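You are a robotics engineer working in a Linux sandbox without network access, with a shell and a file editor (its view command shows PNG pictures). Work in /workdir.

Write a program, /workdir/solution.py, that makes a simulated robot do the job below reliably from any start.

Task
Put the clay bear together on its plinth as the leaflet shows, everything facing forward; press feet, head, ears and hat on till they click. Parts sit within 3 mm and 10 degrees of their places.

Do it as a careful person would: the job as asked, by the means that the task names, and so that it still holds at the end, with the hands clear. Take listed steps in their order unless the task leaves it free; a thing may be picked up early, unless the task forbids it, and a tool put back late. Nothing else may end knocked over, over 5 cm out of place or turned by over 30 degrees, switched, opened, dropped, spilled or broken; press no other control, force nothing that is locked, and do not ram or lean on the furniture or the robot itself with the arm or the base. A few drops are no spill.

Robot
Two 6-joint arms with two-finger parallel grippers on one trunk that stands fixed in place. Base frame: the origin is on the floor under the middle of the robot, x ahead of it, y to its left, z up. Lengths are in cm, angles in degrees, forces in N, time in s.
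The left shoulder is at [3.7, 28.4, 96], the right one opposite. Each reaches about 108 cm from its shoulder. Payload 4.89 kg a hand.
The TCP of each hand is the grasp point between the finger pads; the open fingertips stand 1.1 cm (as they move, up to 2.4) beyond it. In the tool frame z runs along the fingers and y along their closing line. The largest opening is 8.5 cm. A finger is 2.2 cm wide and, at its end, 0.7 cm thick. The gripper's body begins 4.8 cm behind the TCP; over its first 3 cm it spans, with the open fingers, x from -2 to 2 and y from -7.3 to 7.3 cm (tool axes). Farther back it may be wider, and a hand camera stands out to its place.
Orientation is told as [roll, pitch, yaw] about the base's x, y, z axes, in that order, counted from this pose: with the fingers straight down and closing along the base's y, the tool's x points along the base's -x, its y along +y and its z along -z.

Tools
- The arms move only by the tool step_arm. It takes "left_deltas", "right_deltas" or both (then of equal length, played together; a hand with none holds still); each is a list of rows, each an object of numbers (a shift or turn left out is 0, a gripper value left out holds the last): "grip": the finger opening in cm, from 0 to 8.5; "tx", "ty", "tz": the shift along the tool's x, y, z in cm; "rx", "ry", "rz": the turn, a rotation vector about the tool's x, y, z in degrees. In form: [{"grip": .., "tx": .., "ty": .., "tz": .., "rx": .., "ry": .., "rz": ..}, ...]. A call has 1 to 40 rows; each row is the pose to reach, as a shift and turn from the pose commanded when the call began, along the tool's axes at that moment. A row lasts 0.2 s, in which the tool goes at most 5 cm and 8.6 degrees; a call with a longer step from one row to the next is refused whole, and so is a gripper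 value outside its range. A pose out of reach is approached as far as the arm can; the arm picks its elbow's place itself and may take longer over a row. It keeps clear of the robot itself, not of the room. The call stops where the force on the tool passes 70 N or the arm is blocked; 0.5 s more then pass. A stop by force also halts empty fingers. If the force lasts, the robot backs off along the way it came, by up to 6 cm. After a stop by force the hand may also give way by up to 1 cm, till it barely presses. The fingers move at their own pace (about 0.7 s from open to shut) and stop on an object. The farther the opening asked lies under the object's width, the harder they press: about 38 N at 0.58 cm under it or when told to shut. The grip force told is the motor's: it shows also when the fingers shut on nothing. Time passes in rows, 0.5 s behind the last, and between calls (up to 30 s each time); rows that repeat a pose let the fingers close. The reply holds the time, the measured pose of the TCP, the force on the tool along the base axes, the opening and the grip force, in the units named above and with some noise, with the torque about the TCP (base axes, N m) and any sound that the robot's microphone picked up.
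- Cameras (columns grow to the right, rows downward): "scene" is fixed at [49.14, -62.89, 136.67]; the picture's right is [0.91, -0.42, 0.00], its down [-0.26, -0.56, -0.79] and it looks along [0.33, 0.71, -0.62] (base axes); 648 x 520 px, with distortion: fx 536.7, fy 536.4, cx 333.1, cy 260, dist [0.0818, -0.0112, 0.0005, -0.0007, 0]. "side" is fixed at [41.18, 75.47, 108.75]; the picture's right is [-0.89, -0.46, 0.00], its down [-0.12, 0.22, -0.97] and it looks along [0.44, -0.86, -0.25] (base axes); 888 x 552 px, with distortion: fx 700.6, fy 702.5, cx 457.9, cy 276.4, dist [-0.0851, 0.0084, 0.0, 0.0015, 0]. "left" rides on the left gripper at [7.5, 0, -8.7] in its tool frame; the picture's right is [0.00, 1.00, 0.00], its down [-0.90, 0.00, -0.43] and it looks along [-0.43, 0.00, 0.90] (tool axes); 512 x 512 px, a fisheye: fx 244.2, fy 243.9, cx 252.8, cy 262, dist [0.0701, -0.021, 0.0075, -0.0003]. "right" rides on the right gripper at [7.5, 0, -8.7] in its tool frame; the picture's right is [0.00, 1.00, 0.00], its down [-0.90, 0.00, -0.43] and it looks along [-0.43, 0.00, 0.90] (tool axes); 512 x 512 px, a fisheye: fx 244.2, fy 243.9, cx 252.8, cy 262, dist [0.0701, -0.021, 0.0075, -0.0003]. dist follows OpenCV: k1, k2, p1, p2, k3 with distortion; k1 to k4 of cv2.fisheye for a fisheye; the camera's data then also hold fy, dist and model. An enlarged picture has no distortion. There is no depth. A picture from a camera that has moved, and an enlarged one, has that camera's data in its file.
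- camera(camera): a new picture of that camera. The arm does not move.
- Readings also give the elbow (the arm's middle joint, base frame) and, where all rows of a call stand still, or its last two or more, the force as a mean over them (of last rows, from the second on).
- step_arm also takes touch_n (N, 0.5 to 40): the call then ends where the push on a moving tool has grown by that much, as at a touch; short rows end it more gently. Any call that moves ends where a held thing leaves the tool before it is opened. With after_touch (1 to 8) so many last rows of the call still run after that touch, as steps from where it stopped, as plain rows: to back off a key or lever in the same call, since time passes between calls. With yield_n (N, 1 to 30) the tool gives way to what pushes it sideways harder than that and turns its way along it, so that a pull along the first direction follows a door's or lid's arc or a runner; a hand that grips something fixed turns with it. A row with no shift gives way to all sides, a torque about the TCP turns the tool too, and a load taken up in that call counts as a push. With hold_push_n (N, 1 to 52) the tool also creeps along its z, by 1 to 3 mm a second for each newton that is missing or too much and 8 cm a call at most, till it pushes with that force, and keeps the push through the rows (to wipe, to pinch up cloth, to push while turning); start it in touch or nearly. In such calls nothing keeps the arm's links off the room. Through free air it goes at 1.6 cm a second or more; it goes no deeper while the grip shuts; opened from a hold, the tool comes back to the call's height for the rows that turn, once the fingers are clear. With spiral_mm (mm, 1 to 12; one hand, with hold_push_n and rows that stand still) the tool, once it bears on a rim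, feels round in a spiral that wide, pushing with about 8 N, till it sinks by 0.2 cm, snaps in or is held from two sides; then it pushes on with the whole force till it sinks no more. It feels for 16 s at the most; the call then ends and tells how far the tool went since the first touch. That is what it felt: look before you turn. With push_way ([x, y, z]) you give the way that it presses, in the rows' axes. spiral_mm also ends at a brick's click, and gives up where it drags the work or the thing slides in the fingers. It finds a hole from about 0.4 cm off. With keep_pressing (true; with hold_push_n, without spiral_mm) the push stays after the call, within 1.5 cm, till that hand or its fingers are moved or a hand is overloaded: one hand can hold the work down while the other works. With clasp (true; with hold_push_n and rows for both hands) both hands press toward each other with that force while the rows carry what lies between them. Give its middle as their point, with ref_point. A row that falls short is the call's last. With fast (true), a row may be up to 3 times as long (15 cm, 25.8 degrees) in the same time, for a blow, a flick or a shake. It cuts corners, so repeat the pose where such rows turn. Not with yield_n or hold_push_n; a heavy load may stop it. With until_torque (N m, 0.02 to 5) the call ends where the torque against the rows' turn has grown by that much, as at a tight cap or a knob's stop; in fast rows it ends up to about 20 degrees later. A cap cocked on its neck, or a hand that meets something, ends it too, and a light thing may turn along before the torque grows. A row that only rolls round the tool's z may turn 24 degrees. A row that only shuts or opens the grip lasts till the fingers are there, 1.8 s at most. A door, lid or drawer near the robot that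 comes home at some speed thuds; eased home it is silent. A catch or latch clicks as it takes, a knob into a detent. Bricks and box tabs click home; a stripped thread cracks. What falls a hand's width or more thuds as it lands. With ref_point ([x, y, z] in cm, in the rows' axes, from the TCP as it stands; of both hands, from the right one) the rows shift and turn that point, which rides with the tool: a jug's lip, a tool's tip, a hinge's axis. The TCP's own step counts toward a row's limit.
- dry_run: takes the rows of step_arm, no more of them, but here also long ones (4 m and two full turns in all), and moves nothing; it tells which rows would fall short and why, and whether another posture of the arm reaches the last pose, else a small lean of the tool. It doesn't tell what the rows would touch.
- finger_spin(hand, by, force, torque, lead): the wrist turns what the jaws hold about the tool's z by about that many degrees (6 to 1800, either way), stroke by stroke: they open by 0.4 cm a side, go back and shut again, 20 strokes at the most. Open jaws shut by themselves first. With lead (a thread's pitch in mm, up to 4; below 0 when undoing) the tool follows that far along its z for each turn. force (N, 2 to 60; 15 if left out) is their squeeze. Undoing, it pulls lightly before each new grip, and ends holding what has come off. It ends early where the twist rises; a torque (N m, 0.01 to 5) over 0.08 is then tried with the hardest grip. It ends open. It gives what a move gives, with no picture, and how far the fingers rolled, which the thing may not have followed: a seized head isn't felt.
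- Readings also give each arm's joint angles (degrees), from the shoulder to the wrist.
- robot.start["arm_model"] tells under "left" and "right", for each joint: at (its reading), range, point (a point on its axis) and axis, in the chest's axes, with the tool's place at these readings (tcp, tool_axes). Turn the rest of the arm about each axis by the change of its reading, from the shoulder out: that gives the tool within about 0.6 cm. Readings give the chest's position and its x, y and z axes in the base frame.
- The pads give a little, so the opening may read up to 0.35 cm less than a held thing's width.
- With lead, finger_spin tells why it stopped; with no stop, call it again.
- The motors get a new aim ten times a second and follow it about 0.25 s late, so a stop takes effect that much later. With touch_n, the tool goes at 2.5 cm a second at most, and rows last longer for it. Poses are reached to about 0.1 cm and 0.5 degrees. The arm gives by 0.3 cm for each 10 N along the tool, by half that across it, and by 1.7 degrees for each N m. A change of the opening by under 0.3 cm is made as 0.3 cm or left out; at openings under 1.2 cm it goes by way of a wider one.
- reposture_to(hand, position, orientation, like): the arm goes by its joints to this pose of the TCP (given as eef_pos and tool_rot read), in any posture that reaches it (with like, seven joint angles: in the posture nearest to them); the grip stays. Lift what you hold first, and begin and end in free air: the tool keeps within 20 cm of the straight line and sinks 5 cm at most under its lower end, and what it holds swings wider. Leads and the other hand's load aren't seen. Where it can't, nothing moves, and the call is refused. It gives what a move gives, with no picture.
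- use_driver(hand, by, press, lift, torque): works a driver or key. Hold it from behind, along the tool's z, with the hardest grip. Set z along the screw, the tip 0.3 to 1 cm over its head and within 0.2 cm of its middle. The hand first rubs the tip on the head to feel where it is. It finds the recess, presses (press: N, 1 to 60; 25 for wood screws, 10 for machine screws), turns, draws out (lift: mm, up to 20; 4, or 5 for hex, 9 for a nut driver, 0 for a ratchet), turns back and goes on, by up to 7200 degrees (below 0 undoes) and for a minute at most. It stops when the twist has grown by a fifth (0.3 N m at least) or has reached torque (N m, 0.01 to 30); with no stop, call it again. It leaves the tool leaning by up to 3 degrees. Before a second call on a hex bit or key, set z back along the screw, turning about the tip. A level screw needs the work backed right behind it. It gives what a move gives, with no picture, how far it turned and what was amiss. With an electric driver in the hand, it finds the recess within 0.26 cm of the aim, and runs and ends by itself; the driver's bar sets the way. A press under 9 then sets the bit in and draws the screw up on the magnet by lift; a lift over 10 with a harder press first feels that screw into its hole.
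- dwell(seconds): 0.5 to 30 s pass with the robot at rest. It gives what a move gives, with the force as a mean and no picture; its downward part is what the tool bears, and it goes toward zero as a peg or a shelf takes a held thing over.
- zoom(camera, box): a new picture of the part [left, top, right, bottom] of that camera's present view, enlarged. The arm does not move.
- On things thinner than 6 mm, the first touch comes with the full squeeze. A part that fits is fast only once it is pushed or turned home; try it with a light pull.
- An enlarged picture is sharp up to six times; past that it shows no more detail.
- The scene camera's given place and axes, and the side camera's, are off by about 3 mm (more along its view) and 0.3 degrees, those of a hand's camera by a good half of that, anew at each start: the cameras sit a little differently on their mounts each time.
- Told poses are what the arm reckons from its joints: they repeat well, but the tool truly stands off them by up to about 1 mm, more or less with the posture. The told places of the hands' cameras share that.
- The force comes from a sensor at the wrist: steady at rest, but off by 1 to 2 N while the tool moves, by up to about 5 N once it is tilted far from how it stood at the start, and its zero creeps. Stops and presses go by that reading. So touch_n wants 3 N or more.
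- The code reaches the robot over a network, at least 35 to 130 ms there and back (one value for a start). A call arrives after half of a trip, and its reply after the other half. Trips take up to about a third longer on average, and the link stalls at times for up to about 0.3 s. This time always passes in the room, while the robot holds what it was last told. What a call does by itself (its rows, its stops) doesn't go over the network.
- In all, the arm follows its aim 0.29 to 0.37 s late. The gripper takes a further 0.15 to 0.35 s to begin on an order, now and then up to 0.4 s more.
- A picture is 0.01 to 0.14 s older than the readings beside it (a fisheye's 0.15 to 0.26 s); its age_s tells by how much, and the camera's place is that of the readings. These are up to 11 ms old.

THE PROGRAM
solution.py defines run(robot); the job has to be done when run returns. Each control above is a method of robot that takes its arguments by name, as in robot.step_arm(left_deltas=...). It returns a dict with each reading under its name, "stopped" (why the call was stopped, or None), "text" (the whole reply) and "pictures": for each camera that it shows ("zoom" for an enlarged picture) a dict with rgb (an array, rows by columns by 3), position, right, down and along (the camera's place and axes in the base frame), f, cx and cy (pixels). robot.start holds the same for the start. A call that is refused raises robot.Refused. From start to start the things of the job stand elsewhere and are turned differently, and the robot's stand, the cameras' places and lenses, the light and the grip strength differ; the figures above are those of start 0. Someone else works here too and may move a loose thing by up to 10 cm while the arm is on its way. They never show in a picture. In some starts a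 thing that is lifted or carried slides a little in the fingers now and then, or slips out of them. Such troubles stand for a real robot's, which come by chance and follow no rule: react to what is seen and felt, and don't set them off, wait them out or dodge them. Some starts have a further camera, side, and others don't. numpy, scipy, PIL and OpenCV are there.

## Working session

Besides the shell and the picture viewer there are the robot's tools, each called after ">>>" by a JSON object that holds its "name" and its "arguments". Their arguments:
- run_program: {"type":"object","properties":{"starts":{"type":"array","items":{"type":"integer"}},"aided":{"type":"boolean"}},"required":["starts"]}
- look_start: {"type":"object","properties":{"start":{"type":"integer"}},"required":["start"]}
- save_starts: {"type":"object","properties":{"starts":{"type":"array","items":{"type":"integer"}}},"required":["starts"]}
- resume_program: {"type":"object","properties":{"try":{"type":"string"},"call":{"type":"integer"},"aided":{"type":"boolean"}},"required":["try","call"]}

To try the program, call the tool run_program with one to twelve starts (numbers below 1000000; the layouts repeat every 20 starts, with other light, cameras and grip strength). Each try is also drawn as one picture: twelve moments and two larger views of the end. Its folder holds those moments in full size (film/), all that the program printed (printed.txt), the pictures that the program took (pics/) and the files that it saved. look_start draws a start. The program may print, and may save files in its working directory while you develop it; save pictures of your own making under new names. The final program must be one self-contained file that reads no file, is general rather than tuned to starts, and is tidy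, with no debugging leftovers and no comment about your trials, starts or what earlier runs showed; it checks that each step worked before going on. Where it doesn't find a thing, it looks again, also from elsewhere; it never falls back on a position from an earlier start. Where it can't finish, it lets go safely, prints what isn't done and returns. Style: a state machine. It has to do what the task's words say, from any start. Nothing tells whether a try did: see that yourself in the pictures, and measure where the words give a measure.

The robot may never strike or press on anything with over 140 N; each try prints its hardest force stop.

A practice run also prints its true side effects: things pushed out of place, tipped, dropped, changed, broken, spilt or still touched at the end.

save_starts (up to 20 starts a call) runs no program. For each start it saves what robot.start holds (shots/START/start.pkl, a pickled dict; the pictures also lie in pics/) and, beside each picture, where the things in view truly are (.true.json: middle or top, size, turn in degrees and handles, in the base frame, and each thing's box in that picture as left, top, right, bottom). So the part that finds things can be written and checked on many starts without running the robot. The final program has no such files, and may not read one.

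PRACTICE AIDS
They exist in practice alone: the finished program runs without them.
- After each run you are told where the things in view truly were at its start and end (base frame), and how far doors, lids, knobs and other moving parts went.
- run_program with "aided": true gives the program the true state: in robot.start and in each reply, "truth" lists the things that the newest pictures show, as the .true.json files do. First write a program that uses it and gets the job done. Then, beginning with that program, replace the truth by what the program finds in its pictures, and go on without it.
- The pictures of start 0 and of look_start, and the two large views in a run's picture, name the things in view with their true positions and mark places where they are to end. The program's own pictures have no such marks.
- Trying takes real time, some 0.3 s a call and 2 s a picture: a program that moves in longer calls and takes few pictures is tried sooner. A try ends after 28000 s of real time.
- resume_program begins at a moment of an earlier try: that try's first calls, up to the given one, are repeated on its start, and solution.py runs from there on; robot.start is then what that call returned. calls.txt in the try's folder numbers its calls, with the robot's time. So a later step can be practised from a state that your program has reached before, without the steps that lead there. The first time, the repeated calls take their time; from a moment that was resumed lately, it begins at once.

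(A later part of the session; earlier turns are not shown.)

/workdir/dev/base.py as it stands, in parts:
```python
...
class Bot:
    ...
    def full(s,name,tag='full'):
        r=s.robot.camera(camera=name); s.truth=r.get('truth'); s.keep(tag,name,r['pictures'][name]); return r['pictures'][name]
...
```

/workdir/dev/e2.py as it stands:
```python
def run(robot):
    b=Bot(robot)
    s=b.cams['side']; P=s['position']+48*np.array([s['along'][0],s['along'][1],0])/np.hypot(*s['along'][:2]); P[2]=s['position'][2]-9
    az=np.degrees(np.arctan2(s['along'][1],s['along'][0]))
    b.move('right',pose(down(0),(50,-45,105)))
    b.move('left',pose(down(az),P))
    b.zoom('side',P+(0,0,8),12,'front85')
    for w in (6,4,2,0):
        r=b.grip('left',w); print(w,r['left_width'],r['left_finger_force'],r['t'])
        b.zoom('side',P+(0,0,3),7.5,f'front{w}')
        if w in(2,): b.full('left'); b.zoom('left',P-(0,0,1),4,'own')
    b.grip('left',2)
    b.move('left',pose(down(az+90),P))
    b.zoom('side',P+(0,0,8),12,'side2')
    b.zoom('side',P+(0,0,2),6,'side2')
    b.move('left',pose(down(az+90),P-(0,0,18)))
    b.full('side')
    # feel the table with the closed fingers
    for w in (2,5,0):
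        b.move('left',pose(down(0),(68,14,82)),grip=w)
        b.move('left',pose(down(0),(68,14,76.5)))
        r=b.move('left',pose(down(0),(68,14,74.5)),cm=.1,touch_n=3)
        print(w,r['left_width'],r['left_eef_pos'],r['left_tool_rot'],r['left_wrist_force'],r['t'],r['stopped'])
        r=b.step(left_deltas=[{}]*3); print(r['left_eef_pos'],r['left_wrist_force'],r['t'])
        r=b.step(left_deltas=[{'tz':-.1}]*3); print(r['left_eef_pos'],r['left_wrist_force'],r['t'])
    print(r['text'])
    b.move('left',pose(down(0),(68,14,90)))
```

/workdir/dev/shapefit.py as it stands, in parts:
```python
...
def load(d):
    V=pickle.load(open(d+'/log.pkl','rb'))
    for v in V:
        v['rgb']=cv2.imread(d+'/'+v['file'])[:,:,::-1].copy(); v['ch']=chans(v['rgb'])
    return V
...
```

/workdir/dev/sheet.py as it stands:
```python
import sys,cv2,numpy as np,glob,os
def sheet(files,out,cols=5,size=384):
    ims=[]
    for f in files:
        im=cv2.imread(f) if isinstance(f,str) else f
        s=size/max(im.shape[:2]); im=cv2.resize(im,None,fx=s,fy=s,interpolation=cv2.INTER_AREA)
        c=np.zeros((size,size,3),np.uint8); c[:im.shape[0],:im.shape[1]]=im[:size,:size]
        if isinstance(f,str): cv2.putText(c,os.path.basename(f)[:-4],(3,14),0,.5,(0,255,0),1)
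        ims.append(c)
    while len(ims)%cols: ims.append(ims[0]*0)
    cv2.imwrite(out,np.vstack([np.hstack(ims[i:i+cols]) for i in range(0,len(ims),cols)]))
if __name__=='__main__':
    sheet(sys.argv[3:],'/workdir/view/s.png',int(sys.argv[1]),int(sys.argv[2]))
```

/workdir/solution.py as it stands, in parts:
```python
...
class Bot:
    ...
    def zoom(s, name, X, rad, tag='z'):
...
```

View /workdir/view/s.png

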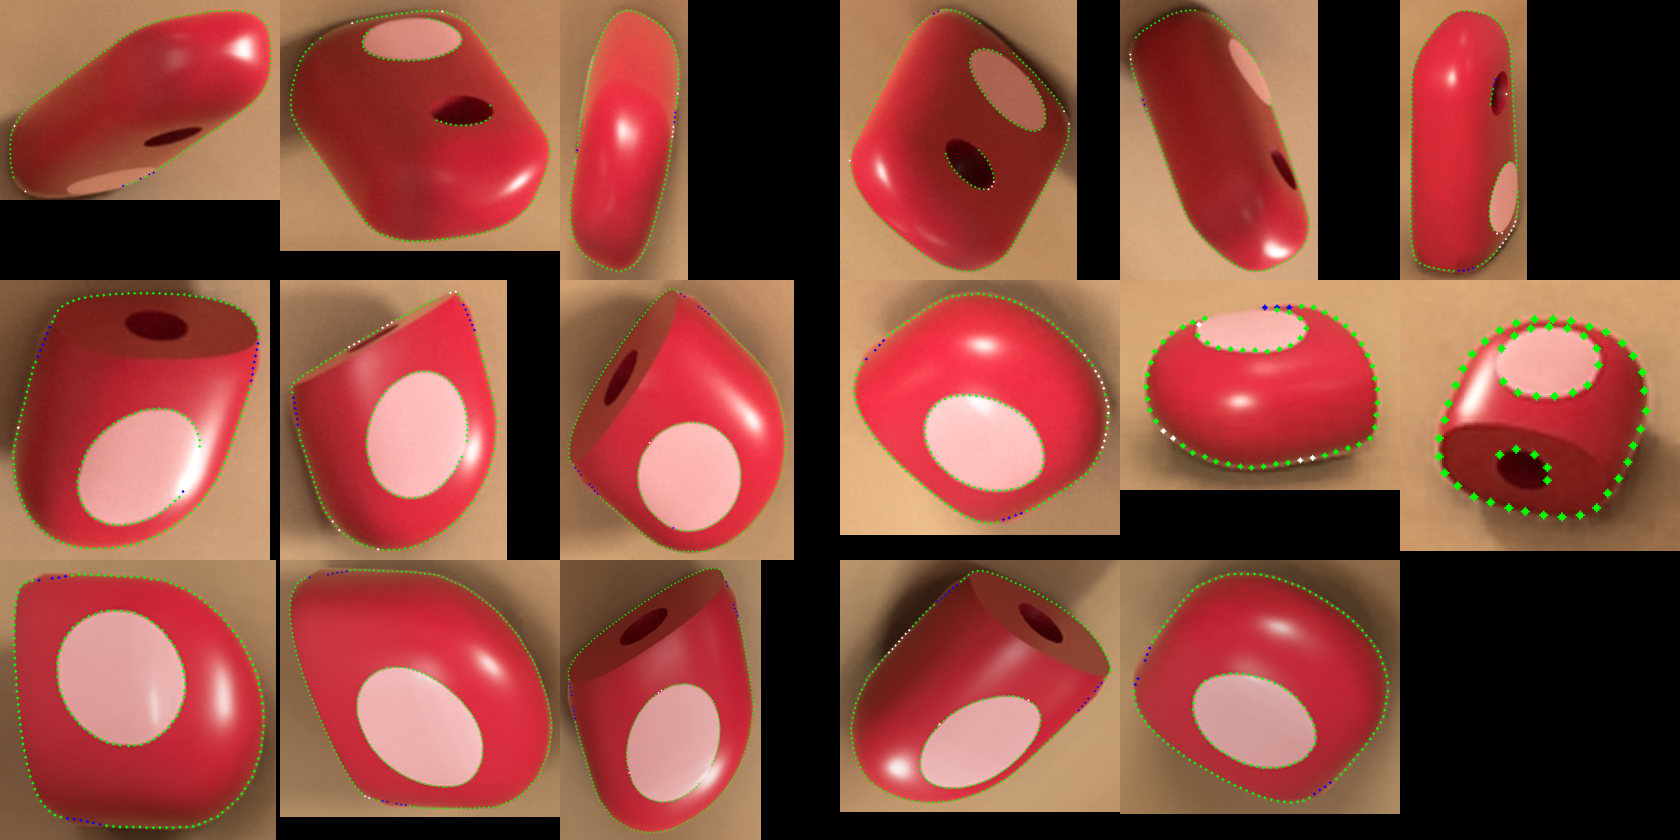

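```bash
mkdir -p /workdir/src; cd /workdir/src; cat > a_geometry.py <<'E'
"""Put the clay bear together on its plinth, in the order of the leaflet.

Every part has a measured 3D shape.  Its pose, on the table, in the fingers or on
the figure, comes from fitting that shape's outline to the hand cameras' pictures.
A planner picks the arm, the grip and a free way; a state machine runs the steps.

Lengths are in cm, angles in degrees unless a name says otherwise, poses are 4x4.
A part's own frame has x across, -y to its front and z up from its underside.
"""
import copy
import itertools
from dataclasses import dataclass, field

import cv2
import numpy as np
from scipy.ndimage import gaussian_filter1d
from scipy.spatial import ConvexHull
from scipy.spatial.transform import Rotation

# ------------------------------------------------------------------ geometry

X, Y, Z = np.eye(3)


def rotation(vector_rad):
    return cv2.Rodrigues(np.asarray(vector_rad, float))[0]


def rotation_vector(R):
    return Rotation.from_matrix(R[:3, :3]).as_rotvec()


def turn(axis, degrees):
    return rotation(np.radians(degrees) * np.asarray(axis, float))


def pose(R=None, at=(0, 0, 0)):
    T = np.eye(4)
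    if R is not None:
        T[:3, :3] = R
    T[:3, 3] = at
    return T


def inverse(T):
    return pose(T[:3, :3].T, -T[:3, :3].T @ T[:3, 3])


def apply(T, points):
    return np.asarray(points) @ T[:3, :3].T + T[:3, 3]


def shifted(T, by):
    return pose(T[:3, :3], T[:3, 3] + by)


def turned(T, R, about):
    return pose(R @ T[:3, :3], about + R @ (T[:3, 3] - about))


def length(v):
    return float(np.linalg.norm(v))


def unit(v):
    return np.asarray(v, float) / (length(v) + 1e-12)


def angle(a, b):
    return float(np.degrees(np.arccos(np.clip(unit(a) @ unit(b), -1, 1))))


def twist(A, B):
    """The angle of the turn that takes pose A to pose B."""
    return float(np.degrees(np.arccos(np.clip((np.sum(A[:3, :3] * B[:3, :3]) - 1) / 2, -1, 1))))


def aligning(a, b):
    """The shortest turn that takes direction a to direction b."""
    return turn(unit(np.cross(a, b)), angle(a, b))


def between(A, B, share):
    R = A[:3, :3] @ rotation(share * rotation_vector(A[:3, :3].T @ B[:3, :3]))
    return pose(R, A[:3, 3] + share * (B[:3, 3] - A[:3, 3]))


def heading(degrees):
    return turn(Z, degrees)[:, 0]


def bearing(v):
    return float(np.degrees(np.arctan2(v[1], v[0])))


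E
cat > b_shapes.py <<'E'
# -------------------------------------------------------------------- shapes

class Solid:
    """A convex piece.  Its ink names the colour channel in which it stands out."""

    def __init__(self, ink, points):
        self.ink, self.points = ink, np.asarray(points, float)
        self.planes = np.unique(ConvexHull(self.points).equations.round(5), axis=0)
        self.centre = (self.points.min(0) + self.points.max(0)) / 2
        self.radius = float(np.linalg.norm(self.points - self.centre, axis=1).max())

    def hides(self, points, eye, shrink):
        """Which points have this piece between them and the eye."""
        rays = eye - points
        off = np.linalg.norm(np.cross(self.centre - points, rays), axis=1)
        near = off < (self.radius + 0.1) * np.linalg.norm(rays, axis=1)
        hidden = np.zeros(len(points), bool)
        if near.any():
            height = points[near] @ self.planes[:, :3].T + self.planes[:, 3] + shrink
            rate = rays[near] @ self.planes[:, :3].T + 1e-12
            meet = -height / rate
            hidden[near] = np.where(rate < 0, meet, 0).max(1) < np.where(rate > 0, meet, 1).min(1)
        return hidden

    def skin(self, step):
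        """Points spread over the surface, about a step apart."""
        corners = self.points[ConvexHull(self.points).simplices]
        found = []
        for a, b, c in corners:
            n = int(max(length(b - a), length(c - a), length(c - b)) / step * 1.5) + 1
            i, j = np.triu_indices(n + 1)
            found.append(a + np.outer(i, b - a) / n + np.outer(n - j, c - a) / n)
        found = np.vstack(found)
        return found[np.unique((found / step).round(), axis=0, return_index=True)[1]]


@dataclass
class Mark:
    """A painted patch or the mouth of a hole: its rim, and points inside with their areas."""
    ink: str
    painted: bool
    rim: np.ndarray
    rim_normals: np.ndarray
    inside: np.ndarray
    inside_normals: np.ndarray
    areas: np.ndarray


class Shape:
    def __init__(self, solids, marks=(), step=0.25):
        self.solids, self.marks = solids, list(marks)
        self.points = np.vstack([s.points for s in solids])
        self.centre = (self.points.min(0) + self.points.max(0)) / 2
        self.radius = float(np.linalg.norm(self.points - self.centre, axis=1).max())
        self.skin = np.vstack([s.skin(step) for s in solids])
        self.corners = self.points[ConvexHull(self.points).vertices]
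        self.sparse = self.skin[np.unique((self.skin / 0.9).round(), axis=0, return_index=True)[1]]


def oval(a, b, power, sides):
    t = np.arange(sides) * 2 * np.pi / sides
    r = (abs(np.cos(t)) ** power + abs(np.sin(t)) ** power) ** (-1 / power)
    return np.c_[a * r * np.cos(t), b * r * np.sin(t)]


def loft(a, b, power, profile, sides=40):
    """A rounded-oval section, scaled at each height as the profile's (z, scale) pairs say."""
    section = oval(a, b, power, sides)
    return np.vstack([np.c_[section * scale, np.full(sides, z)] for z, scale in profile])


def block(centre, half, yaw=0):
    return np.array(list(itertools.product((-1, 1), repeat=3))) * half @ turn(Z, yaw).T + centre


def peg(radius, height):
    return loft(radius, radius, 2, [(0, 1), (height - 0.08, 1), (height, 1 - 0.06 / radius)], 20)


def patch(solid, facing, across, z, half_across, half_z, painted=True):
    """An elliptic mark on the side of the solid that faces this way."""
    facing = np.asarray(facing, float)
    side = abs(np.cross(Z, facing))
    planes = solid.planes[solid.planes[:, :3] @ facing > 0.01]

    def onto(flat):
        base = np.outer(flat[:, 0] + across, side) + np.outer(flat[:, 1] + z, Z)
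        out = -(base @ planes[:, :3].T + planes[:, 3]) / (planes[:, :3] @ facing)
        return base + np.outer(out.min(1) + 0.012, facing), planes[out.argmin(1), :3]

    rim = oval(half_across, half_z, 2, 28)
    inside, normals = onto(np.vstack([rim[::2] * 0.8, rim[::3] * 0.5, rim[::7] * 0.2]))
    areas = np.pi * half_across * half_z / len(inside) / np.maximum(normals @ facing, 0.4)
    return Mark("-red", painted, *onto(rim), inside, normals, areas)


def mouth(ink, outline, z, facing):
    """The mouth of a hole in a flat top or underside."""
    rim = np.c_[outline, np.full(len(outline), z)]
    normals = np.tile(facing, (len(rim), 1))
    areas = np.full(len(rim), ConvexHull(outline).volume / len(rim))
    return Mark(ink, False, rim, normals, rim * (0.6, 0.6, 1), normals, areas)


PLINTH_TOP, POST_TOP, POST_Y = 1.9, 10.46, 0.4
FOOT_PEG, FOOT_PEG_HEIGHT = (2.2, -3.92), 0.72
BODY_HEIGHT, BODY_SIDE, DOWEL_Z, DOWEL_END = 5.6, 2.8, 4.1, 4.8
ARM_HOLE_Z, ARM_HALF = 2.8, 0.7
COLLAR_HEIGHT, HEAD_HEIGHT, HEAD_PEG_X, HEAD_PEG_HEIGHT = 0.9, 4.6, 2.1, 0.69


def make_shapes():
    square = np.array([(-0.48, -0.48), (0.48, -0.48), (0.48, 0.48), (-0.48, 0.48)])
    post = np.vstack([block((0, POST_Y, z), (half, half, 0))
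                      for z, half in ((PLINTH_TOP, 0.45), (POST_TOP - 0.2, 0.45), (POST_TOP, 0.31))])
    disc = loft(6.4, 6.4, 2, [(0, 0.975), (0.16, 1), (PLINTH_TOP - 0.16, 1), (PLINTH_TOP, 0.975)], 80)
    plinth = Shape([Solid("-light", disc), Solid("any", post)]
                   + [Solid("light", peg(0.28, FOOT_PEG_HEIGHT) + (s * FOOT_PEG[0], FOOT_PEG[1], PLINTH_TOP))
                      for s in (-1, 1)], step=0.35)

    lump = Solid("red", loft(1.3, 1.6, 2.38, [
        (0, 0.9), (0.08, 0.965), (0.21, 1), (0.95, 1), (1.2, 0.977), (1.45, 0.9), (1.65, 0.776),
        (1.8, 0.626), (1.9, 0.47), (1.96, 0.31), (2, 0.08)]))
    foot = Shape([lump], [patch(lump, -Y, 0, 0.61, 0.505, 0.365), patch(lump, -Y, 0, 1.315, 0.18, 0.19),
                          patch(lump, -Y, -0.54, 1.165, 0.18, 0.19), patch(lump, -Y, 0.54, 1.165, 0.18, 0.19),
                          mouth("-red", oval(0.31, 0.31, 2, 20), 0, -Z)])

    trunk = Solid("red", loft(BODY_SIDE, 2.4, 2.32, [(0, 0.825), (1, 1), (4.63, 0.993), (BODY_HEIGHT, 0.757)], 56))
    dowels = [Solid("any", peg(0.28, DOWEL_END - 2.75) @ turn(Y, 90 * s).T + (2.75 * s, 0, DOWEL_Z)) for s in (-1, 1)]
    body = Shape([trunk] + dowels, [patch(trunk, -Y, 0, 2.555, 2.015, 2.07),
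                                    mouth("-red", square, BODY_HEIGHT, Z), mouth("-red", square, 0, -Z)], step=0.3)

    limb = Solid("red", loft(0.71, 1.15, 2.97, [
        (0, 0.8), (0.1, 0.95), (0.3, 0.995), (0.6, 1), (3, 0.92), (3.3, 0.885), (3.55, 0.783),
        (3.75, 0.616), (3.85, 0.46), (3.9, 0.22)]))
    arm = Shape([limb], [patch(limb, s * X, 0, 0.91, 0.6, 0.57) for s in (-1, 1)]
                + [patch(limb, s * X, 0, ARM_HOLE_Z, 0.355, 0.355, painted=False) for s in (-1, 1)])

    ring = loft(2.1, 2.1, 2, [(0, 0.94), (0.13, 1), (0.77, 1), (COLLAR_HEIGHT, 0.94)], 56)
    collar = Shape([Solid("blue", ring), Solid("yellow", block((0, -2.56, 0.45), (0.31, 0.39, 0.25)))]
                   + [Solid("blue", block((0.93 * s, -2.33, 0.45), (0.57, 0.4, 0.38), -5.4 * s)) for s in (-1, 1)],
                   [mouth("-blue", square, COLLAR_HEIGHT, Z), mouth("-blue", square, 0, -Z)])

    skull = Solid("red", loft(3.5, 2.3, 2.8, [
        (0, 0.635), (0.04, 0.724), (0.16, 0.815), (0.36, 0.892), (0.61, 0.95), (0.9, 0.987), (1.22, 1),
        (3.76, 1), (3.99, 0.992), (4.19, 0.97), (4.36, 0.934), (4.49, 0.886), (4.57, 0.83), (HEAD_HEIGHT, 0.764)], 56))
    head = Shape([skull] + [Solid("-red", peg(0.25, HEAD_PEG_HEIGHT) + (s * HEAD_PEG_X, 0, HEAD_HEIGHT))
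                            for s in (-1, 0, 1)],
                 [patch(skull, -Y, 1.31 * s, 2.75, 0.745, 0.47) for s in (-1, 1)]
                 + [patch(skull, -Y, 2.025 * s, 1.61, 0.49, 0.39) for s in (-1, 1)]
                 + [mouth("-red", square, 0, -Z)], step=0.3)

    lobe = Solid("red", loft(0.985, 0.67, 2.47, [
        (0, 0.935), (0.95, 1), (1.25, 0.975), (1.5, 0.875), (1.68, 0.742), (1.83, 0.563), (1.93, 0.37), (1.98, 0.17)]))
    ear = Shape([lobe], [patch(lobe, -Y, 0, 0.945, 0.54, 0.558), mouth("-red", oval(0.28, 0.28, 2, 20), 0, -Z)], step=0.2)

    t = np.linspace(0.15, np.pi - 0.15, 8)
    hat = Shape([Solid("yellow", loft(0.9, 0.9, 2, [(0, 1), (1.03, 1), (3.05, 0.195)], 36)),
                 Solid("-yellow", loft(0.415, 0.415, 2, np.c_[3.3 - 0.415 * np.cos(t), np.sin(t)], 16))],
                [mouth("-yellow", oval(0.28, 0.28, 2, 20), 0, -Z)], step=0.2)
    return dict(plinth=plinth, foot=foot, body=body, arm=arm, collar=collar, head=head, ear=ear, hat=hat)


SHAPES = make_shapes()


@dataclass(eq=False)
class Thing:
    kind: str
    pose: np.ndarray
    shape: Shape = None
    sure: bool = False

    def __post_init__(self):
        self.shape = self.shape or SHAPES[self.kind]

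    @property
    def centre(self):
        return apply(self.pose, self.shape.centre)

    def at(self, T):
        return Thing(self.kind, T, self.shape, self.sure)


E
cat > c_robot_model.py <<'E'
# ------------------------------------------------------- the robot's own build

FINGERS_DOWN = np.diag([-1.0, 1.0, -1.0])
LENS = pose(turn(Y, -25.49) @ np.array([[0, -1, 0], [1, 0, 0], [0, 0, 1.0]]), (7.5, 0, -8.7))
WIDEST, PAD_HALF, PAD_LENGTH = 8.5, 1.1, 3.75


def fingertip(width):
    """How far the fingertips stand beyond the TCP at this opening."""
    return float(np.sqrt(5.7 ** 2 - (width / 2 - 0.57) ** 2) - 3.26)


def hand_boxes(width):
    """The hand as boxes in the tool frame: low and high corners.  The first four are the fingers."""
    h, tip = width / 2, fingertip(width)
    root = tip - PAD_LENGTH
    paired = [(PAD_HALF, h, h + 0.7, root, tip),
              (0.75, h + 0.7, h + 1.35, root, tip - 0.6),
              (1.5, h, h + 3.3, tip - 5.6, root),
              (1.95, min(h, 0.4 + 0.6 * h), min(h + 4.6, 7.5), -4.8, max(tip - 4.6, -4.7))]
    boxes = [((-x, min(s * y0, s * y1), z0), (x, max(s * y0, s * y1), z1))
             for x, y0, y1, z0, z1 in paired for s in (-1, 1)]
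    boxes += [((-2, -7.4, -9.4), (2, 7.4, -4.8)), ((-3.8, -3.8, -30), (3.8, 3.8, -10)),
              ((-5.5, -1.5, -12.2), (-2, 1.5, -8.3)), ((3.7, -1.5, -12.9), (9.9, 1.5, -8.3))]
    return np.array(boxes).transpose(1, 0, 2)


def tool_pose(reading, side):
    roll, pitch, yaw = reading[side + "_tool_rot"]
    return pose(turn(Z, yaw) @ turn(Y, pitch) @ turn(X, roll) @ FINGERS_DOWN, reading[side + "_eef_pos"])


class Kinematics:
    """One arm with its elbow up and its wrist unflipped.  The right arm is the left one mirrored."""

    def __init__(self, start, side):
        model = start["arm_model"][side]
        used = [0, 1, 3, 4, 5, 6]
        self.mirror = np.array([1, 1 if side == "left" else -1, 1.0])
        p = (np.array(model["point"])[used] + start["chest position"]) * self.mirror
        tcp = (np.array(model["tcp"]) + start["chest position"]) * self.mirror
        across, axis5, axis6 = (np.array(model["axis"][i]) * self.mirror for i in (1, 5, 6))
        wrist = p[5] + axis6 * ((p[4] - p[5]) @ axis6)
        flat = np.eye(3) - np.outer(across, across)
        self.base = p[0]
        self.upper, self.fore = length(flat @ (p[2] - p[0])), length(flat @ (p[3] - p[2]))
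        self.aside = abs((wrist - p[0]) @ across)
        self.link, self.tool = abs((wrist - p[4]) @ axis5), length(tcp - wrist)
        self.limits = np.array(model["range"], float)[used] + [
            (5, -5), (5, -5), (12, -8), (5, -5), (0, 0), (4, -4)]
        self.limits[4] = (14, 164)

    def frames(self, q):
        """The elbow, the forearm's end, the two wrist centres and the tool's axes, for the left arm."""
        R1 = turn(Z, -q[0])
        elbow = self.base + self.upper * (R1 @ turn(Y, q[1]))[:, 2]
        end = elbow + self.fore * (R1 @ turn(Y, q[1] + q[2]))[:, 2]
        R4 = R1 @ turn(Y, q[1] + q[2] - q[3])
        first = end - self.aside * R1[:, 1]
        R = R4 @ turn(X, q[4] - 90) @ turn(Z, q[5]) @ FINGERS_DOWN
        return elbow, end, first, first + self.link * R4[:, 0], R

    def forward(self, q):
        *_, wrist, R = self.frames(q)
        return pose(self.mirror[:, None] * R * self.mirror, (wrist + self.tool * R[:, 2]) * self.mirror)

    def bones(self, q):
        """The forearm and the wrist housings as balls: centres and radii."""
        elbow, end, first, wrist, _ = self.frames(q)
        rods = [(elbow, end, 7, 5.5), (end, first, 4, 5.0), (first - 0.2 * (wrist - first), wrist, 4, 4.6)]
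        centres = np.vstack([np.linspace(a, b, n) for a, b, n, _ in rods]) * self.mirror
        return centres, np.concatenate([np.full(n, r) for _, _, n, r in rods])

    def solve(self, T, strict=True):
        """The joint angles for a pose of the tool, or None when it is out of reach."""
        R = self.mirror[:, None] * T[:3, :3] * self.mirror
        wrist = T[:3, 3] * self.mirror - self.tool * R[:, 2] - self.base
        far = np.hypot(wrist[0], wrist[1])
        if far < self.aside + 5:
            return None
        q1 = -bearing(wrist) - np.degrees(np.arcsin(self.aside / far))
        R1 = turn(Z, -q1)
        way = R1.T @ R[:, 2]
        q5 = 90 + np.degrees(np.arcsin(np.clip(way[1], -1, 1)))
        pitch = np.degrees(np.arctan2(-way[0], -way[2]))
        R4 = R1 @ turn(Y, pitch)
        q6 = bearing(((R4 @ turn(X, q5 - 90)).T @ R @ FINGERS_DOWN)[:, 0])
        out, _, up = R1.T @ (wrist - self.link * R4[:, 0])
        bend = (out ** 2 + up ** 2 - self.upper ** 2 - self.fore ** 2) / (2 * self.upper * self.fore)
        if strict and abs(bend) > 1:
            return None
        q3 = np.arccos(np.clip(bend, -1, 1))
        q2 = np.degrees(np.arctan2(out, up) - np.arctan2(self.fore * np.sin(q3), self.upper + self.fore * np.cos(q3)))
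        q = np.array([q1, q2, np.degrees(q3), q2 + np.degrees(q3) - pitch, q5, q6])
        if strict and ((q < self.limits[:, 0]) | (q > self.limits[:, 1])).any():
            return None
        return q


E
cat > d_vision.py <<'E'
# -------------------------------------------------------------------- vision

class View:
    """A picture from a hand camera, with where the camera and the hand were."""

    def __init__(self, picture, mount, tool, width, tint):
        self.rgb, self.tool, self.width, self.tint = picture["rgb"], tool, width, tint
        self.size = np.array(self.rgb.shape[1::-1])
        self.focal = np.array([picture["f"], picture.get("fy", picture["f"])])
        self.middle = np.array([picture["cx"], picture["cy"]])
        self.bend = picture["dist"] if picture.get("model") == "fisheye" else None
        self.told = pose(np.array([picture[k] for k in ("right", "down", "along")]).T, picture["position"])
        self.camera = self.told @ mount
        self.cache = {}

    def posed(self, camera):
        view = copy.copy(self)
        view.camera = camera
        return view

    @property
    def eye(self):
        return self.camera[:3, 3]

    def fisheye(self, theta):
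        return theta * (1 + sum(k * theta ** (2 * i + 2) for i, k in enumerate(self.bend)))

    def project(self, points):
        c = (np.atleast_2d(points) - self.eye) @ self.camera[:3, :3]
        if self.bend is None:
            return c[:, :2] / np.maximum(c[:, 2:], 0.5) * self.focal + self.middle
        r = np.hypot(c[:, 0], c[:, 1]) + 1e-9
        return c[:, :2] * (self.fisheye(np.arctan2(r, c[:, 2])) / r)[:, None] * self.focal + self.middle

    def ground(self, pixel, z):
        """Where the ray of a pixel meets the level z."""
        flat = (np.asarray(pixel) - self.middle) / self.focal
        if self.bend is not None:
            thetas = np.linspace(0, 1.5, 300)
            flat = unit(flat) * np.tan(np.interp(length(flat), self.fisheye(thetas), thetas))
        ray = self.camera[:3, :3] @ np.r_[flat, 1]
        return self.eye + ray * (z - self.eye[2]) / min(ray[2], -1e-3)

    def frames(self, pixels, border=4):
        inside = ((pixels > border) & (pixels < self.size - 1 - border)).all(1)
        if self.bend is not None:
            inside &= np.linalg.norm((pixels - self.middle) / self.focal, axis=1) < 1.15
        return inside

    def behind_hand(self, points, grow=0.04):
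        """Which points the camera's own hand hides."""
        to_tool = inverse(self.tool)
        p, eye = apply(to_tool, points), apply(to_tool, self.eye)
        low, high = hand_boxes(self.width)[:, :-2]
        rays = (eye - p + 1e-9)[:, None]
        a, b = (low - grow - p[:, None]) / rays, (high + grow - p[:, None]) / rays
        return (np.minimum(a, b).max(2).clip(0) < np.maximum(a, b).min(2).clip(max=1)).any(1)

    def sees(self, points, others=(), grow=0.04):
        seen = self.frames(self.project(points)) & ~self.behind_hand(points, grow)
        for thing in others:
            back = inverse(thing.pose)
            local, eye = apply(back, points), apply(back, self.eye)
            for solid in thing.shape.solids:
                seen &= ~solid.hides(local, eye, -0.03)
        return seen

    def layer(self, name):
        """A colour channel or a colour mask, with the table's wood balanced to grey."""
        if "colour" not in self.cache:
            self.cache["colour"] = cv2.GaussianBlur(self.rgb.astype(np.float32), (0, 0), 0.8) / np.float32(255 * self.tint)
        if name not in self.cache:
            r, g, b = np.moveaxis(self.cache["colour"], 2, 0)
            self.cache[name] = np.ascontiguousarray({
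                "red": lambda: r - g, "blue": lambda: (b - r) / 2, "yellow": lambda: g - b, "light": lambda: (r + g) / 2,
                "is red": lambda: (g < 0.66 * r) & (r > 0.12),
                "is blue": lambda: (b > 2.7 * r) & (g > 1.45 * r) & (b > 0.25),
                "is yellow": lambda: (b < 0.55 * g) & (g > 0.7 * r) & (g > 0.2),
                "is pale": lambda: (b > 1.17 * r) & (b < 2 * r) & (g > 0.8 * r) & (r > 0.33),
                "is wood": lambda: (abs(g - r) < 0.2 * r) & (b > 0.65 * r) & (b < 1.22 * r) & (r > 0.1),
            }[name](), np.float32)
        return self.cache[name]

    def sample(self, name, pixels):
        pixels = np.asarray(pixels, np.float32)
        flat = pixels.reshape(-1, 2)
        rows = np.resize(flat, (-(-len(flat) // 512), 512, 2))
        values = cv2.remap(self.layer(name), rows, None, cv2.INTER_LINEAR, borderMode=cv2.BORDER_REPLICATE)
        return values.reshape(-1, *values.shape[2:])[:len(flat)].reshape(pixels.shape[:-1] + values.shape[2:])


def wood_tint(rgb):
    """The colour of the table in a picture that is mostly table."""
    pixels = rgb.reshape(-1, 3).astype(float) + 1
    g, b = pixels[:, 1] / pixels[:, 0], pixels[:, 2] / pixels[:, 0]
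    wood = (b > 0.4) & (b < 0.7) & (g > 0.68) & (g < 0.93) & (g - b > 0.17) & (pixels[:, 0] > 80)
    return np.array([1, np.median(g[wood]), np.median(b[wood])]) if wood.sum() > 2000 else np.array([1, 0.81, 0.57])


def outline(view, thing, others=(), spacing=5.0):
    """The visible edges of a thing: points, their outward normals in the picture, inks and loop sizes."""
    eye = apply(inverse(thing.pose), view.eye)
    points, normals, inks, sizes = [], [], [], []
    for piece in thing.shape.solids + thing.shape.marks:
        if isinstance(piece, Solid):
            pixels = view.project(apply(thing.pose, piece.points))
            order = cv2.convexHull(pixels.astype(np.float32), returnPoints=False)[:, 0]
            loop, pixels, facing = piece.points[order], pixels[order], np.ones(len(order), bool)
        else:
            loop, pixels = piece.rim, view.project(apply(thing.pose, piece.rim))
            rays = eye - loop
            facing = np.sum(rays * piece.rim_normals, 1) > 0.25 * np.linalg.norm(rays, axis=1)
            if not facing.any():
                continue
        sides = np.roll(pixels, -1, 0) - pixels
        lengths = np.linalg.norm(sides, axis=1) + 1e-9
        ends = np.r_[0, np.cumsum(lengths)]
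        marks = np.arange(spacing / 2, ends[-1], max(spacing, ends[-1] / 220))
        k = np.searchsorted(ends, marks) - 1
        share = ((marks - ends[k]) / lengths[k])[:, None]
        found = loop[k] * (1 - share) + np.roll(loop, -1, 0)[k] * share
        area = cv2.contourArea(pixels.astype(np.float32), True)
        keep = facing[k]
        for solid in thing.shape.solids:
            if solid is not piece and (isinstance(piece, Solid) or solid is not thing.shape.solids[0]):
                keep = keep & ~solid.hides(found, eye, -0.02)
        points.append(apply(thing.pose, found[keep]))
        normals.append((np.c_[sides[k, 1], -sides[k, 0]] / lengths[k, None] * np.sign(area))[keep])
        inks += [piece.ink] * int(keep.sum())
        sizes += [abs(area) / ends[-1] * 2] * int(keep.sum())
    points = np.vstack(points)
    seen = view.sees(points, others)
    return points[seen], np.vstack(normals)[seen], np.array(inks)[seen], np.array(sizes)[seen]


def edges(view, thing, others, reach):
    """Seek the picture's edges within reach (cm) of a thing's outline.

    Gives the outline's points where one was found, how far off it is (cm), the way
    in space in which that is measured, and how many points were looked at.
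    """
    points, normals, inks, sizes = outline(view, thing, others)
    if len(points) == 0:
        return np.zeros((0, 3)), np.zeros(0), np.zeros((0, 3)), 0
    local = (points - view.eye) @ view.camera[:3, :3]
    scale = view.focal[0] / local[:, 2]
    span = float(np.clip(reach * np.median(scale), 2.5, 70))
    step = max(0.5, span / 30)
    ticks = np.arange(-span - 4 * step, span + 4.1 * step, step)
    lines = view.project(points)[:, None] + ticks[None, :, None] * normals[:, None]
    fall = np.zeros(lines.shape[:2])
    blur = max(1.0, 0.004 * np.median(scale), step) / step
    for ink in set(inks):
        mine = inks == ink
        name = "colour" if ink == "any" else ink.lstrip("-")
        slope = gaussian_filter1d(view.sample(name, lines[mine]), blur, axis=1, order=1) * blur
        if ink == "any":
            fall[mine] = np.sqrt(np.mean(slope ** 2, 2))
        else:
            fall[mine] = slope if ink[0] == "-" else -slope
    score = fall / (1 + (ticks / span) ** 2) * (abs(ticks) <= np.maximum(2.5, 0.8 * sizes)[:, None])
    best = score[:, 2:-2].argmax(1) + 2
    before, peak, after = (fall[np.arange(len(best)), best + d] for d in (-1, 0, 1))
    found = (peak > 0.014) & (peak >= before) & (peak >= after)
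    offset = ticks[best] + step * np.clip(0.5 * (before - after) / (before - 2 * peak + after - 1e-9), -1, 1)
    ways = np.c_[normals, -np.sum(normals * local[:, :2], 1) / local[:, 2]] @ view.camera[:3, :3].T
    return points[found], (offset / scale)[found], ways[found], len(points)


def robust_step(rows, offsets, weights, prior, strayed, width):
    """The step that best meets the rows, with outliers played down and a pull back to the prior."""
    step = np.zeros(rows.shape[1])
    for shrink in (2.5, 1.7, 1.2, 1, 1):
        w = weights / (1 + ((offsets - rows @ step) / (width * shrink)) ** 2) ** 2
        step = np.linalg.solve(rows.T @ (rows * w[:, None]) + prior, rows.T @ (w * offsets) - prior @ strayed)
    return step


def leeway(degrees, cm, axes=np.eye(3)):
    """How far a pose may be off, about and along these axes, as an information matrix."""
    both = np.kron(np.eye(2), axes)
    spread = np.r_[np.radians(degrees) * np.ones(3), cm * np.ones(3)]
    return both @ np.diag(spread ** -2.0) @ both.T


RESTING = leeway((0.15, 0.15, 30), (2, 2, 0.03))
COARSE, FINE = (0.6, 0.35, 0.2, 0.12, 0.08, 0.08), (0.25, 0.15, 0.08, 0.08)


def fit(thing, views, prior, others=(), reaches=COARSE):
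    """Fit a thing's outline to the views.  Gives the thing as fitted and the share of its outline that agrees."""
    start, agreement = thing, 0.0
    for reach in reaches:
        rows, offsets, weights, looked = [], [], [], 0
        for view in views:
            points, offset, ways, count = edges(view, thing, others, reach)
            rows.append(np.c_[np.cross(points - thing.centre, ways), ways])
            offsets.append(offset)
            weights.append(np.full(len(offset), min(1, 60 / max(count, 1)) / max(0.008, reach / 12) ** 2))
            looked += count
        rows, offsets = np.vstack(rows), np.concatenate(offsets)
        if len(offsets) < 12:
            return start, 0.0
        strayed = np.r_[rotation_vector(thing.pose @ inverse(start.pose)), thing.centre - start.centre]
        step = robust_step(rows, offsets, np.concatenate(weights), prior, strayed, max(0.025, reach / 3.5))
        thing = thing.at(shifted(turned(thing.pose, rotation(step[:3]), thing.centre), step[3:]))
        agreement = np.sum(abs(offsets - rows @ step) < (0.035 if len(views) == 1 else 0.055)) / looked
    return thing, float(agreement)


def calibrate(plinth, views, mount):
    """Fit the plinth and a camera's error on its mount to views from different sides."""
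    prior = np.zeros((12 + 3 * len(views),) * 2)
    prior[:6, :6] = leeway((0.1, 0.1, 20), 2)
    prior[6:12, 6:12] = leeway(0.17, (0.15, 0.15, 0.22))
    prior[12:, 12:] = np.eye(3 * len(views)) / 0.03 ** 2
    state = np.r_[np.zeros(6), rotation_vector(mount), mount[:3, 3], np.zeros(3 * len(views))]
    start = plinth
    for reach in (0.7, 0.5, 0.3, 0.15, 0.1, 0.08):
        rows, offsets = [], []
        for i, view in enumerate(views):
            view = view.posed(shifted(view.told @ mount, state[12 + 3 * i:15 + 3 * i]))
            points, offset, ways, _ = edges(view, plinth, (), reach)
            row = np.zeros((len(points), len(state)))
            row[:, :6] = np.c_[np.cross(points - plinth.centre, ways), ways]
            row[:, 6:12] = -np.c_[np.cross(points - view.eye, ways) @ view.camera[:3, :3], ways @ view.camera[:3, :3]]
            row[:, 12 + 3 * i:15 + 3 * i] = -ways
            rows.append(row)
            offsets.append(offset)
        offsets = np.concatenate(offsets)
        weights = np.full(len(offsets), 0.2 / max(0.012, reach / 12) ** 2)
        state += robust_step(np.vstack(rows), offsets, weights, prior, state, max(0.025, reach / 3.5))
        plinth = start.at(shifted(turned(start.pose, rotation(state[:3]), start.centre), state[3:6]))
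        mount = pose(rotation(state[6:9]), state[9:12])
    return plinth, mount


E
cd /workdir; cat > dev/load.py <<'E'
import glob,sys
sys.path.insert(0,'/workdir/dev')
for f in sorted(glob.glob('/workdir/src/[a-z]_*.py')): exec(compile(open(f).read(),f,'exec'),globals())
import pickle,time
from sheet import sheet
np.set_printoptions(precision=3,suppress=True,linewidth=160)
def draw(view,things,others=(),k=2):
    im=cv2.resize(view.rgb[:,:,::-1],None,fx=k,fy=k)
    for t in things:
        p=outline(view,t,[o for o in list(things)+list(others) if o is not t])[0]
        for u in view.project(p): cv2.circle(im,tuple(int(round(c*k+(k-1)/2)) for c in u),k,(0,255,0),-1)
    return im
E
cat > dev/t1.py <<'E'
import time; t=time.time()
from load import *
print('load',time.time()-t,{k:(len(s.points),len(s.skin),len(s.sparse),[len(x.planes) for x in s.solids]) for k,s in SHAPES.items()})
d=pickle.load(open('/workdir/shots/0/start.pkl','rb'))
print(LENS)
for side in('left','right'):
    K=Kinematics(d,side); print(K.base,K.upper,K.fore,K.aside,K.link,K.tool); T=tool_pose(d,side); q=K.solve(T); print(q,d[side+'_joint angles'],abs(K.forward(q)-T).max())
for side,p,r,j in(('left',[82.57, 20.43, 89.87],[0.3, -34.9, -110.2],[-3.4, 51.2, 0.0, 54.1, 89.9, 58.3, -117.9]),('right',[71.83, -16.36, 90.15],[0.2, -29.7, -45.0],[19.1, 33.7, 0.0, 91.5, 139.5, 116.4, 60.7])):
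    print(Kinematics(d,side).solve(tool_pose({side+'_eef_pos':p,side+'_tool_rot':r},side)),j)
L=pickle.load(open('/workdir/runs/004_start0/log.pkl','rb'))
def mk(v,mount=np.eye(4)):
    v=dict(v,rgb=cv2.imread('/workdir/runs/004_start0/'+v['file'])[:,:,::-1].copy()); return View(v,mount,v['T'][v['cam']],v['width'][v['cam']],np.array([1,.77,.53]))
V=[mk(v) for v in L if v['tag']=='plinth']
t=time.time(); pl,m=calibrate(Thing('plinth',pose(turn(Z,-85),(82,-4.2,73.7))),V,np.eye(4)); print(time.time()-t,pl.pose,rotation_vector(m),m[:3,3])
for v in L:
    if v['tag'] in('plinth','body','footB'):
        th={'plinth':pl,'body':Thing('body',pose(turn(Z,-105),(80.5,14.2,73.5))),'footB':Thing('foot',pose(turn(Z,-160),(93.2,12.2,73.5)))}[v['tag']]
        t=time.time(); f,a=fit(th,[mk(v,m)],leeway((.15,.15,30),2)); print(v['tag'],f.pose[:3,3],round(bearing(f.pose[:,0]),1),round(a,2),round(time.time()-t,2))
E
cd dev; python3 t1.py
```

```text
load 0.783989429473877 {'plinth': (464, 3062, 443, [242, 10, 42, 42]), 'foot': (440, 507, 42, [402]), 'body': (344, 1749, 199, [170, 42, 42]), 'arm': (400, 506, 42, [362]), 'collar': (248, 844, 60, [170, 6, 6, 6]), 'head': (964, 1799, 211, [730, 42, 42, 42]), 'ear': (320, 368, 26, [282]), 'hat': (236, 538, 28, [74, 114])}
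[[ 0.    -0.903 -0.43   7.5  ]
 [ 1.     0.     0.     0.   ]
 [ 0.    -0.43   0.903 -8.7  ]
 [ 0.     0.     0.     1.   ]]
[ 5.99 42.   96.01] 42.49956746146993 39.19974608375662 13.406218482607198 9.9941310775514 24.208534268421637
[  9.636   9.413 103.876 113.29   90.      9.736] [9.6, 9.4, 0.0, 103.9, 113.3, 90.0, 9.7] 1.4210854715202004e-14
[ 5.99 42.   96.01] 42.50261572634807 39.204306688808465 13.40418659545287 9.997395784068782 24.198646875212223
[  2.024   1.383 102.055 103.435  90.1     2.124] [2.0, 1.4, 0.0, 102.0, 103.4, 90.1, 2.2] 1.4210854715202004e-14
[  -3.454   51.188   54.017   89.88    58.253 -117.941] [-3.4, 51.2, 0.0, 54.1, 89.9, 58.3, -117.9]
[ 19.125  33.725  91.546 139.444 116.376  60.735] [19.1, 33.7, 0.0, 91.5, 139.5, 116.4, 60.7]
0.07986211776733398 [[-0.003  1.     0.001 81.901]
 [-1.    -0.003 -0.001 -3.941]
 [-0.001 -0.001  1.    73.438]
 [ 0.     0.     0.     1.   ]] [-0.001  0.002 -0.002] [ 0.035 -0.078 -0.081]
body [80.361 14.448 73.463] -111.2 0.75 0.03
footB [93.517 12.088 73.556] -166.1 0.69 0.02
body [80.27  14.467 73.592] -111.1 0.56 0.03
footB [93.551 12.083 73.47 ] -166.6 0.82 0.02
body [80.332 14.508 73.583] -111.0 0.53 0.02
footB [93.59  12.073 73.461] -166.1 0.81 0.02
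body [80.35  14.474 73.534] -111.1 0.51 0.02
footB [93.533 12.082 73.494] -165.7 0.79 0.02
body [80.584 14.782 73.251] -104.0 0.23 0.02
footB [93.458 12.094 73.567] -166.4 0.78 0.02
plinth [81.903 -3.945 73.496] -90.0 0.59 0.02
plinth [81.899 -3.939 73.422] -90.2 0.62 0.02
plinth [81.891 -3.94  73.413] -90.4 0.67 0.02
plinth [81.906 -3.949 73.431] -89.9 0.65 0.03
```

```bash
cd /workdir; cat > src/e_hand.py <<'E'
# --------------------------------------------------------------------- a hand

class Trouble(Exception):
    """A step did not go as planned; the state machine looks again and goes on from what it finds."""


class Hand:
    """Moves one arm and takes its camera's pictures."""

    def __init__(self, robot, side, readings):
        self.robot, self.side, self.readings = robot, side, readings
        self.arm = Kinematics(robot.start, side)
        self.lens = robot.start["pictures"][side]
        self.mount, self.tint = np.eye(4), wood_tint(self.lens["rgb"])

    @property
    def pose(self):
        return tool_pose(self.readings, self.side)

    @property
    def width(self):
        return self.readings[self.side + "_width"]

    @property
    def squeeze(self):
        return self.readings[self.side + "_finger_force"]

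    @property
    def force(self):
        return np.array(self.readings[self.side + "_wrist_force"])

    def send(self, rows, **options):
        reply = self.robot.step_arm(**{self.side + "_deltas": rows}, **options)
        self.readings.update(reply)
        return reply

    def follow(self, poses, grip=None, **options):
        """Go through these poses, one a row.  Gives the reply of the last call."""
        while True:
            origin, rows = self.pose, []
            for T in poses[:40]:
                if twist(origin, T) > 150:
                    break
                step = inverse(origin) @ T
                values = np.r_[step[:3, 3], np.degrees(rotation_vector(step))]
                rows.append(dict(zip(("tx", "ty", "tz", "rx", "ry", "rz"), values.tolist())))
            if grip is not None:
                rows = [dict(row, grip=float(np.clip(grip, 0, WIDEST))) for row in rows]
            reply, poses = self.send(rows, **options), poses[len(rows):]
            if reply["stopped"] or not poses:
                return reply

    def line(self, goal, cm=1.0, rest=2, **options):
        """Go straight to a pose at so many cm a row, and rest there for some rows."""
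        here = self.pose
        n = int(max(length(goal[:3, 3] - here[:3, 3]) / cm, twist(here, goal) / 5)) + 1
        return self.follow([between(here, goal, (i + 1) / n) for i in range(n)] + [goal] * rest, **options)

    def grip(self, width):
        return self.send([{"grip": float(np.clip(width, 0, WIDEST))}])

    def view(self, picture):
        return View(picture, self.mount, self.pose, self.width, self.tint)

    def wide(self):
        return self.view(self.robot.camera(camera=self.side)["pictures"][self.side])

    def aimed(self, tool=None, width=None):
        """What the camera would see from this pose of the tool, without a picture."""
        tool = self.pose if tool is None else tool
        return View(self.lens, self.mount, tool, self.width if width is None else width, self.tint).posed(
            tool @ LENS @ self.mount)

    def close_up(self, points, border=1.0):
        """An enlarged picture that holds these points with a border (cm) round them."""
        lens = self.aimed()
        pixels = lens.project(points)
        room = border * lens.focal[0] / np.linalg.norm(np.atleast_2d(points) - lens.eye, axis=1).min()
        low, high = pixels.min(0) - room, pixels.max(0) + room
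        half = np.clip((high - low).max() / 2, 42, 170)
        middle = np.clip((low + high) / 2, half + 8, lens.size - half - 8)
        box = [int(v) for v in (*(middle - half), *(middle + half))]
        return self.view(self.robot.zoom(camera=self.side, box=box)["pictures"]["zoom"])


E
cat > dev/x1.py <<'E'
import pickle
N=[0]; LOG=[]
def draw(view,things,others=(),k=1):
    im=view.rgb[:,:,::-1].copy()
    for t in things:
        p=outline(view,t,[o for o in list(things)+list(others) if o is not t])[0]
        for u in view.project(p): cv2.circle(im,tuple(int(round(c)) for c in u),1,(0,255,0),-1)
    return im
def keep(tag,view,things):
    cv2.imwrite(f'v{N[0]:03d}_{tag}.png',draw(view,things)); N[0]+=1
    v=copy.copy(view); v.cache={}; LOG.append((tag,{k:x for k,x in v.__dict__.items()},[(t.kind,t.pose) for t in things])); pickle.dump(LOG,open('views.pkl','wb'))
def jmove(h,T,hi=None,grip=None):
    pts=[h.pose]
    if hi:
        A=h.pose; A[2,3]=max(A[2,3],hi); B=T.copy(); B[2,3]=max(B[2,3],hi); pts+=[A,B]
    pts.append(T); out=[]
    for A,B in zip(pts,pts[1:]):
        a,b=h.arm.solve(A,False),h.arm.solve(B,False)
        if h.arm.solve(B) is None: print('  !! out of reach',np.round(b))
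        n=int(max(length(A[:3,3]-B[:3,3])/3,abs(a-b).max()/5))+1
        out+=[h.arm.forward(a+(b-a)*(i+1)/n) for i in range(n)]
    r=h.follow(out+[T,T],grip=grip)
    if r['stopped']: print('  STOP',r['stopped'])
def grasp(closing,approach,tip,w):
    y,z=unit(closing),unit(approach); return pose(np.array([np.cross(y,z),y,z]).T,np.array(tip)-fingertip(w)*z)
def st(h,r,tag):
    extra={k:v for k,v in r.items() if k not in('text','pictures','truth','stopped','t') and not k.startswith(('left_','right_','chest','left joints','right joints'))}
    print(f"   {tag}: t={r['t']} pos={r[h.side+'_eef_pos']} F={r[h.side+'_wrist_force']} tq={r[h.side+'_torque']} w={h.width} sq={h.squeeze}",(r['stopped'] or '')[:70],extra or '')
def show(T): return f"{np.round(T[:3,3],3)} rot {np.round(np.degrees(rotation_vector(T)),1)}"
def calib(h,pl):
    V=[]; s=1 if h.side=='left' else -1
    for yaw,lean,dist in((0,10,20),(-70*s,30,24),(40*s,35,27)):
        R=turn(Z,yaw)@turn(Y,-lean)@FINGERS_DOWN; d=R@turn(Y,-15)@Z
        jmove(h,pose(R,pl.centre-dist*d-R@LENS[:3,3]),hi=92); V.append(h.close_up(apply(pl.pose,pl.shape.corners)))
    pl,h.mount=calibrate(pl,V,h.mount); print('calib',show(pl.pose),show(h.mount)); return pl
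def in_hand(h,view,th,rel,others=()):
    f,a=fit(th.at(h.pose@rel),[view],leeway((1.5,3,1.5),(.1,.05,.1),h.pose[:3,:3]),others,reaches=(.4,.3,.2,.12,.08,.08)); return inverse(h.pose)@f.pose,a,f
def pick(h,th,G,w,shut=0):
    T=th.pose@G; z=T[:3,2]; jmove(h,shifted(T,-6*z),hi=92,grip=w+1.4)
    v=h.close_up(apply(th.pose,th.shape.corners)); th,a=fit(th,[v],RESTING); keep('pre',v,[th]); print(' pre',th.kind,show(th.pose),a)
    T=th.pose@G; h.line(shifted(T,-2*z)); r=h.line(T,cm=.4,touch_n=4); st(h,r,'down'); print('    want',np.round(T[:3,3],2))
    r=h.grip(shut); st(h,r,'shut'); rel=inverse(h.pose)@th.pose
    r=h.line(shifted(h.pose,(0,0,4))); st(h,r,'lift')
    v=h.close_up(apply(h.pose@rel,th.shape.corners)); rel2,a,f=in_hand(h,v,th,rel); keep('held',v,[f]); print(' held',show(inverse(rel)@rel2),a)
    return rel2
def place(h,th,rel,parent,slot,way,depth,w,others,press=0,hover=2.5):
    d=parent.pose[:3,:3]@way
    jmove(h,shifted(parent.pose@slot@inverse(rel),-(depth+hover)*d),hi=parent.pose[2,3]+(slot@inverse(rel))[2,3]+depth+4 if way[2] else 92)
    for gap in (hover,.4):
        f=th.at(h.pose@rel); v=h.close_up(np.vstack([apply(f.pose,f.shape.corners),apply(parent.pose,parent.shape.corners)]),.5)
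        parent,a=fit(parent,[v],leeway((.2,.2,1),(.3,.3,.1)),others+[f],reaches=FINE); rel2,b,f=in_hand(h,v,th,rel,others+[parent]); keep('hover',v,[parent,f])
        print(' hover',show(parent.pose),round(a,2),'| slid',show(inverse(rel)@rel2),round(b,2)); rel=rel2
        T=parent.pose@slot@inverse(rel); h.line(shifted(T,-(depth+.4)*d),cm=.6); print('    off',show(inverse(shifted(T,-(depth+.4)*d))@h.pose))
    r=h.line(shifted(T,.15*d),cm=.15 if depth<1 else .4,touch_n=4); st(h,r,'in'); print('    left to go',round((T[:3,3]-h.pose[:3,3])@d,3))
    if press:
        for n in (8,14,22,32,45):
            r=h.line(shifted(h.pose,(.3+n*.03)*d),cm=.1,touch_n=min(n,40)); st(h,r,f'press{n}'); print('    left to go',round((T[:3,3]-h.pose[:3,3])@d,3))
            if 'click' in r['text']: print(r['text'][-300:]); break
    r=h.send([{}]); st(h,r,'rest')
    r=h.grip(w+.7); st(h,r,'open'); r=h.line(shifted(h.pose,-5*h.pose[:3,2]),cm=.8); st(h,r,'away')
    f=th.at(parent.pose@slot); v=h.close_up(np.vstack([apply(f.pose,f.shape.corners),apply(parent.pose,parent.shape.corners)]),.5)
    parent,a=fit(parent,[v],leeway((.2,.2,1),(.3,.3,.1)),others+[f],reaches=FINE); f,b=fit(f,[v],leeway(5,.2),others+[parent]); keep('done',v,[parent,f])
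    print(' done',show(inverse(parent.pose@slot)@f.pose),round(a,2),round(b,2)); return parent,f
def run(robot):
    rd=dict(robot.start); L,R=Hand(robot,'left',rd),Hand(robot,'right',rd)
    up=lambda k,x,y,yaw:Thing(k,pose(turn(Z,yaw),(x,y,73.5)))
    park=lambda h:jmove(h,pose(FINGERS_DOWN,(48,45 if h is L else -45,103)),hi=98)
    park(R); pl=calib(L,up('plinth',81.8,-4,-90)); tz=pl.pose[2,3]
    up=lambda k,x,y,yaw:Thing(k,pose(turn(Z,yaw),(x,y,tz)))
    on=[]
    for th,s in((up('foot',87.6,9.9,87),1),(up('foot',93.4,12,-166),-1)):
        G=grasp(-X,-Z,(0,0,.3),2.6) if s==1 else grasp(-X,turn(X,0)@-Z,(0,0,.3),2.6)
        rel=pick(L,th,G,2.6); pl,f=place(L,th,rel,pl,pose(None,(s*2.2,-3.92,PLINTH_TOP)),-Z,.72,2.6,on,1); on.append(f)
    th=up('body',80.3,14.4,-111); rel=pick(L,th,grasp(Y,-Z,(0,0,2.8),4.8),4.8)
    pl,body=place(L,th,rel,pl,pose(None,(0,.4,PLINTH_TOP)),-Z,POST_TOP-PLINTH_TOP,4.8,on); on.append(pl)
    for th,s in((up('arm',72.7,25,-171),-1),(up('arm',91.6,31.2,45),1)):
        rel=pick(L,th,grasp(Y*s,-Z,(.2*s,0,1.6),2.2),2.2)
        body,f=place(L,th,rel,body,pose(None,(s*(BODY_SIDE+ARM_HALF),0,DOWEL_Z-ARM_HOLE_Z)),-s*X,2.0,2.2,on,hover=1.5); on.append(f)
    park(L)
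E
cat src/[a-e]_*.py dev/x1.py > solution.py
```

```text
(no output)
```

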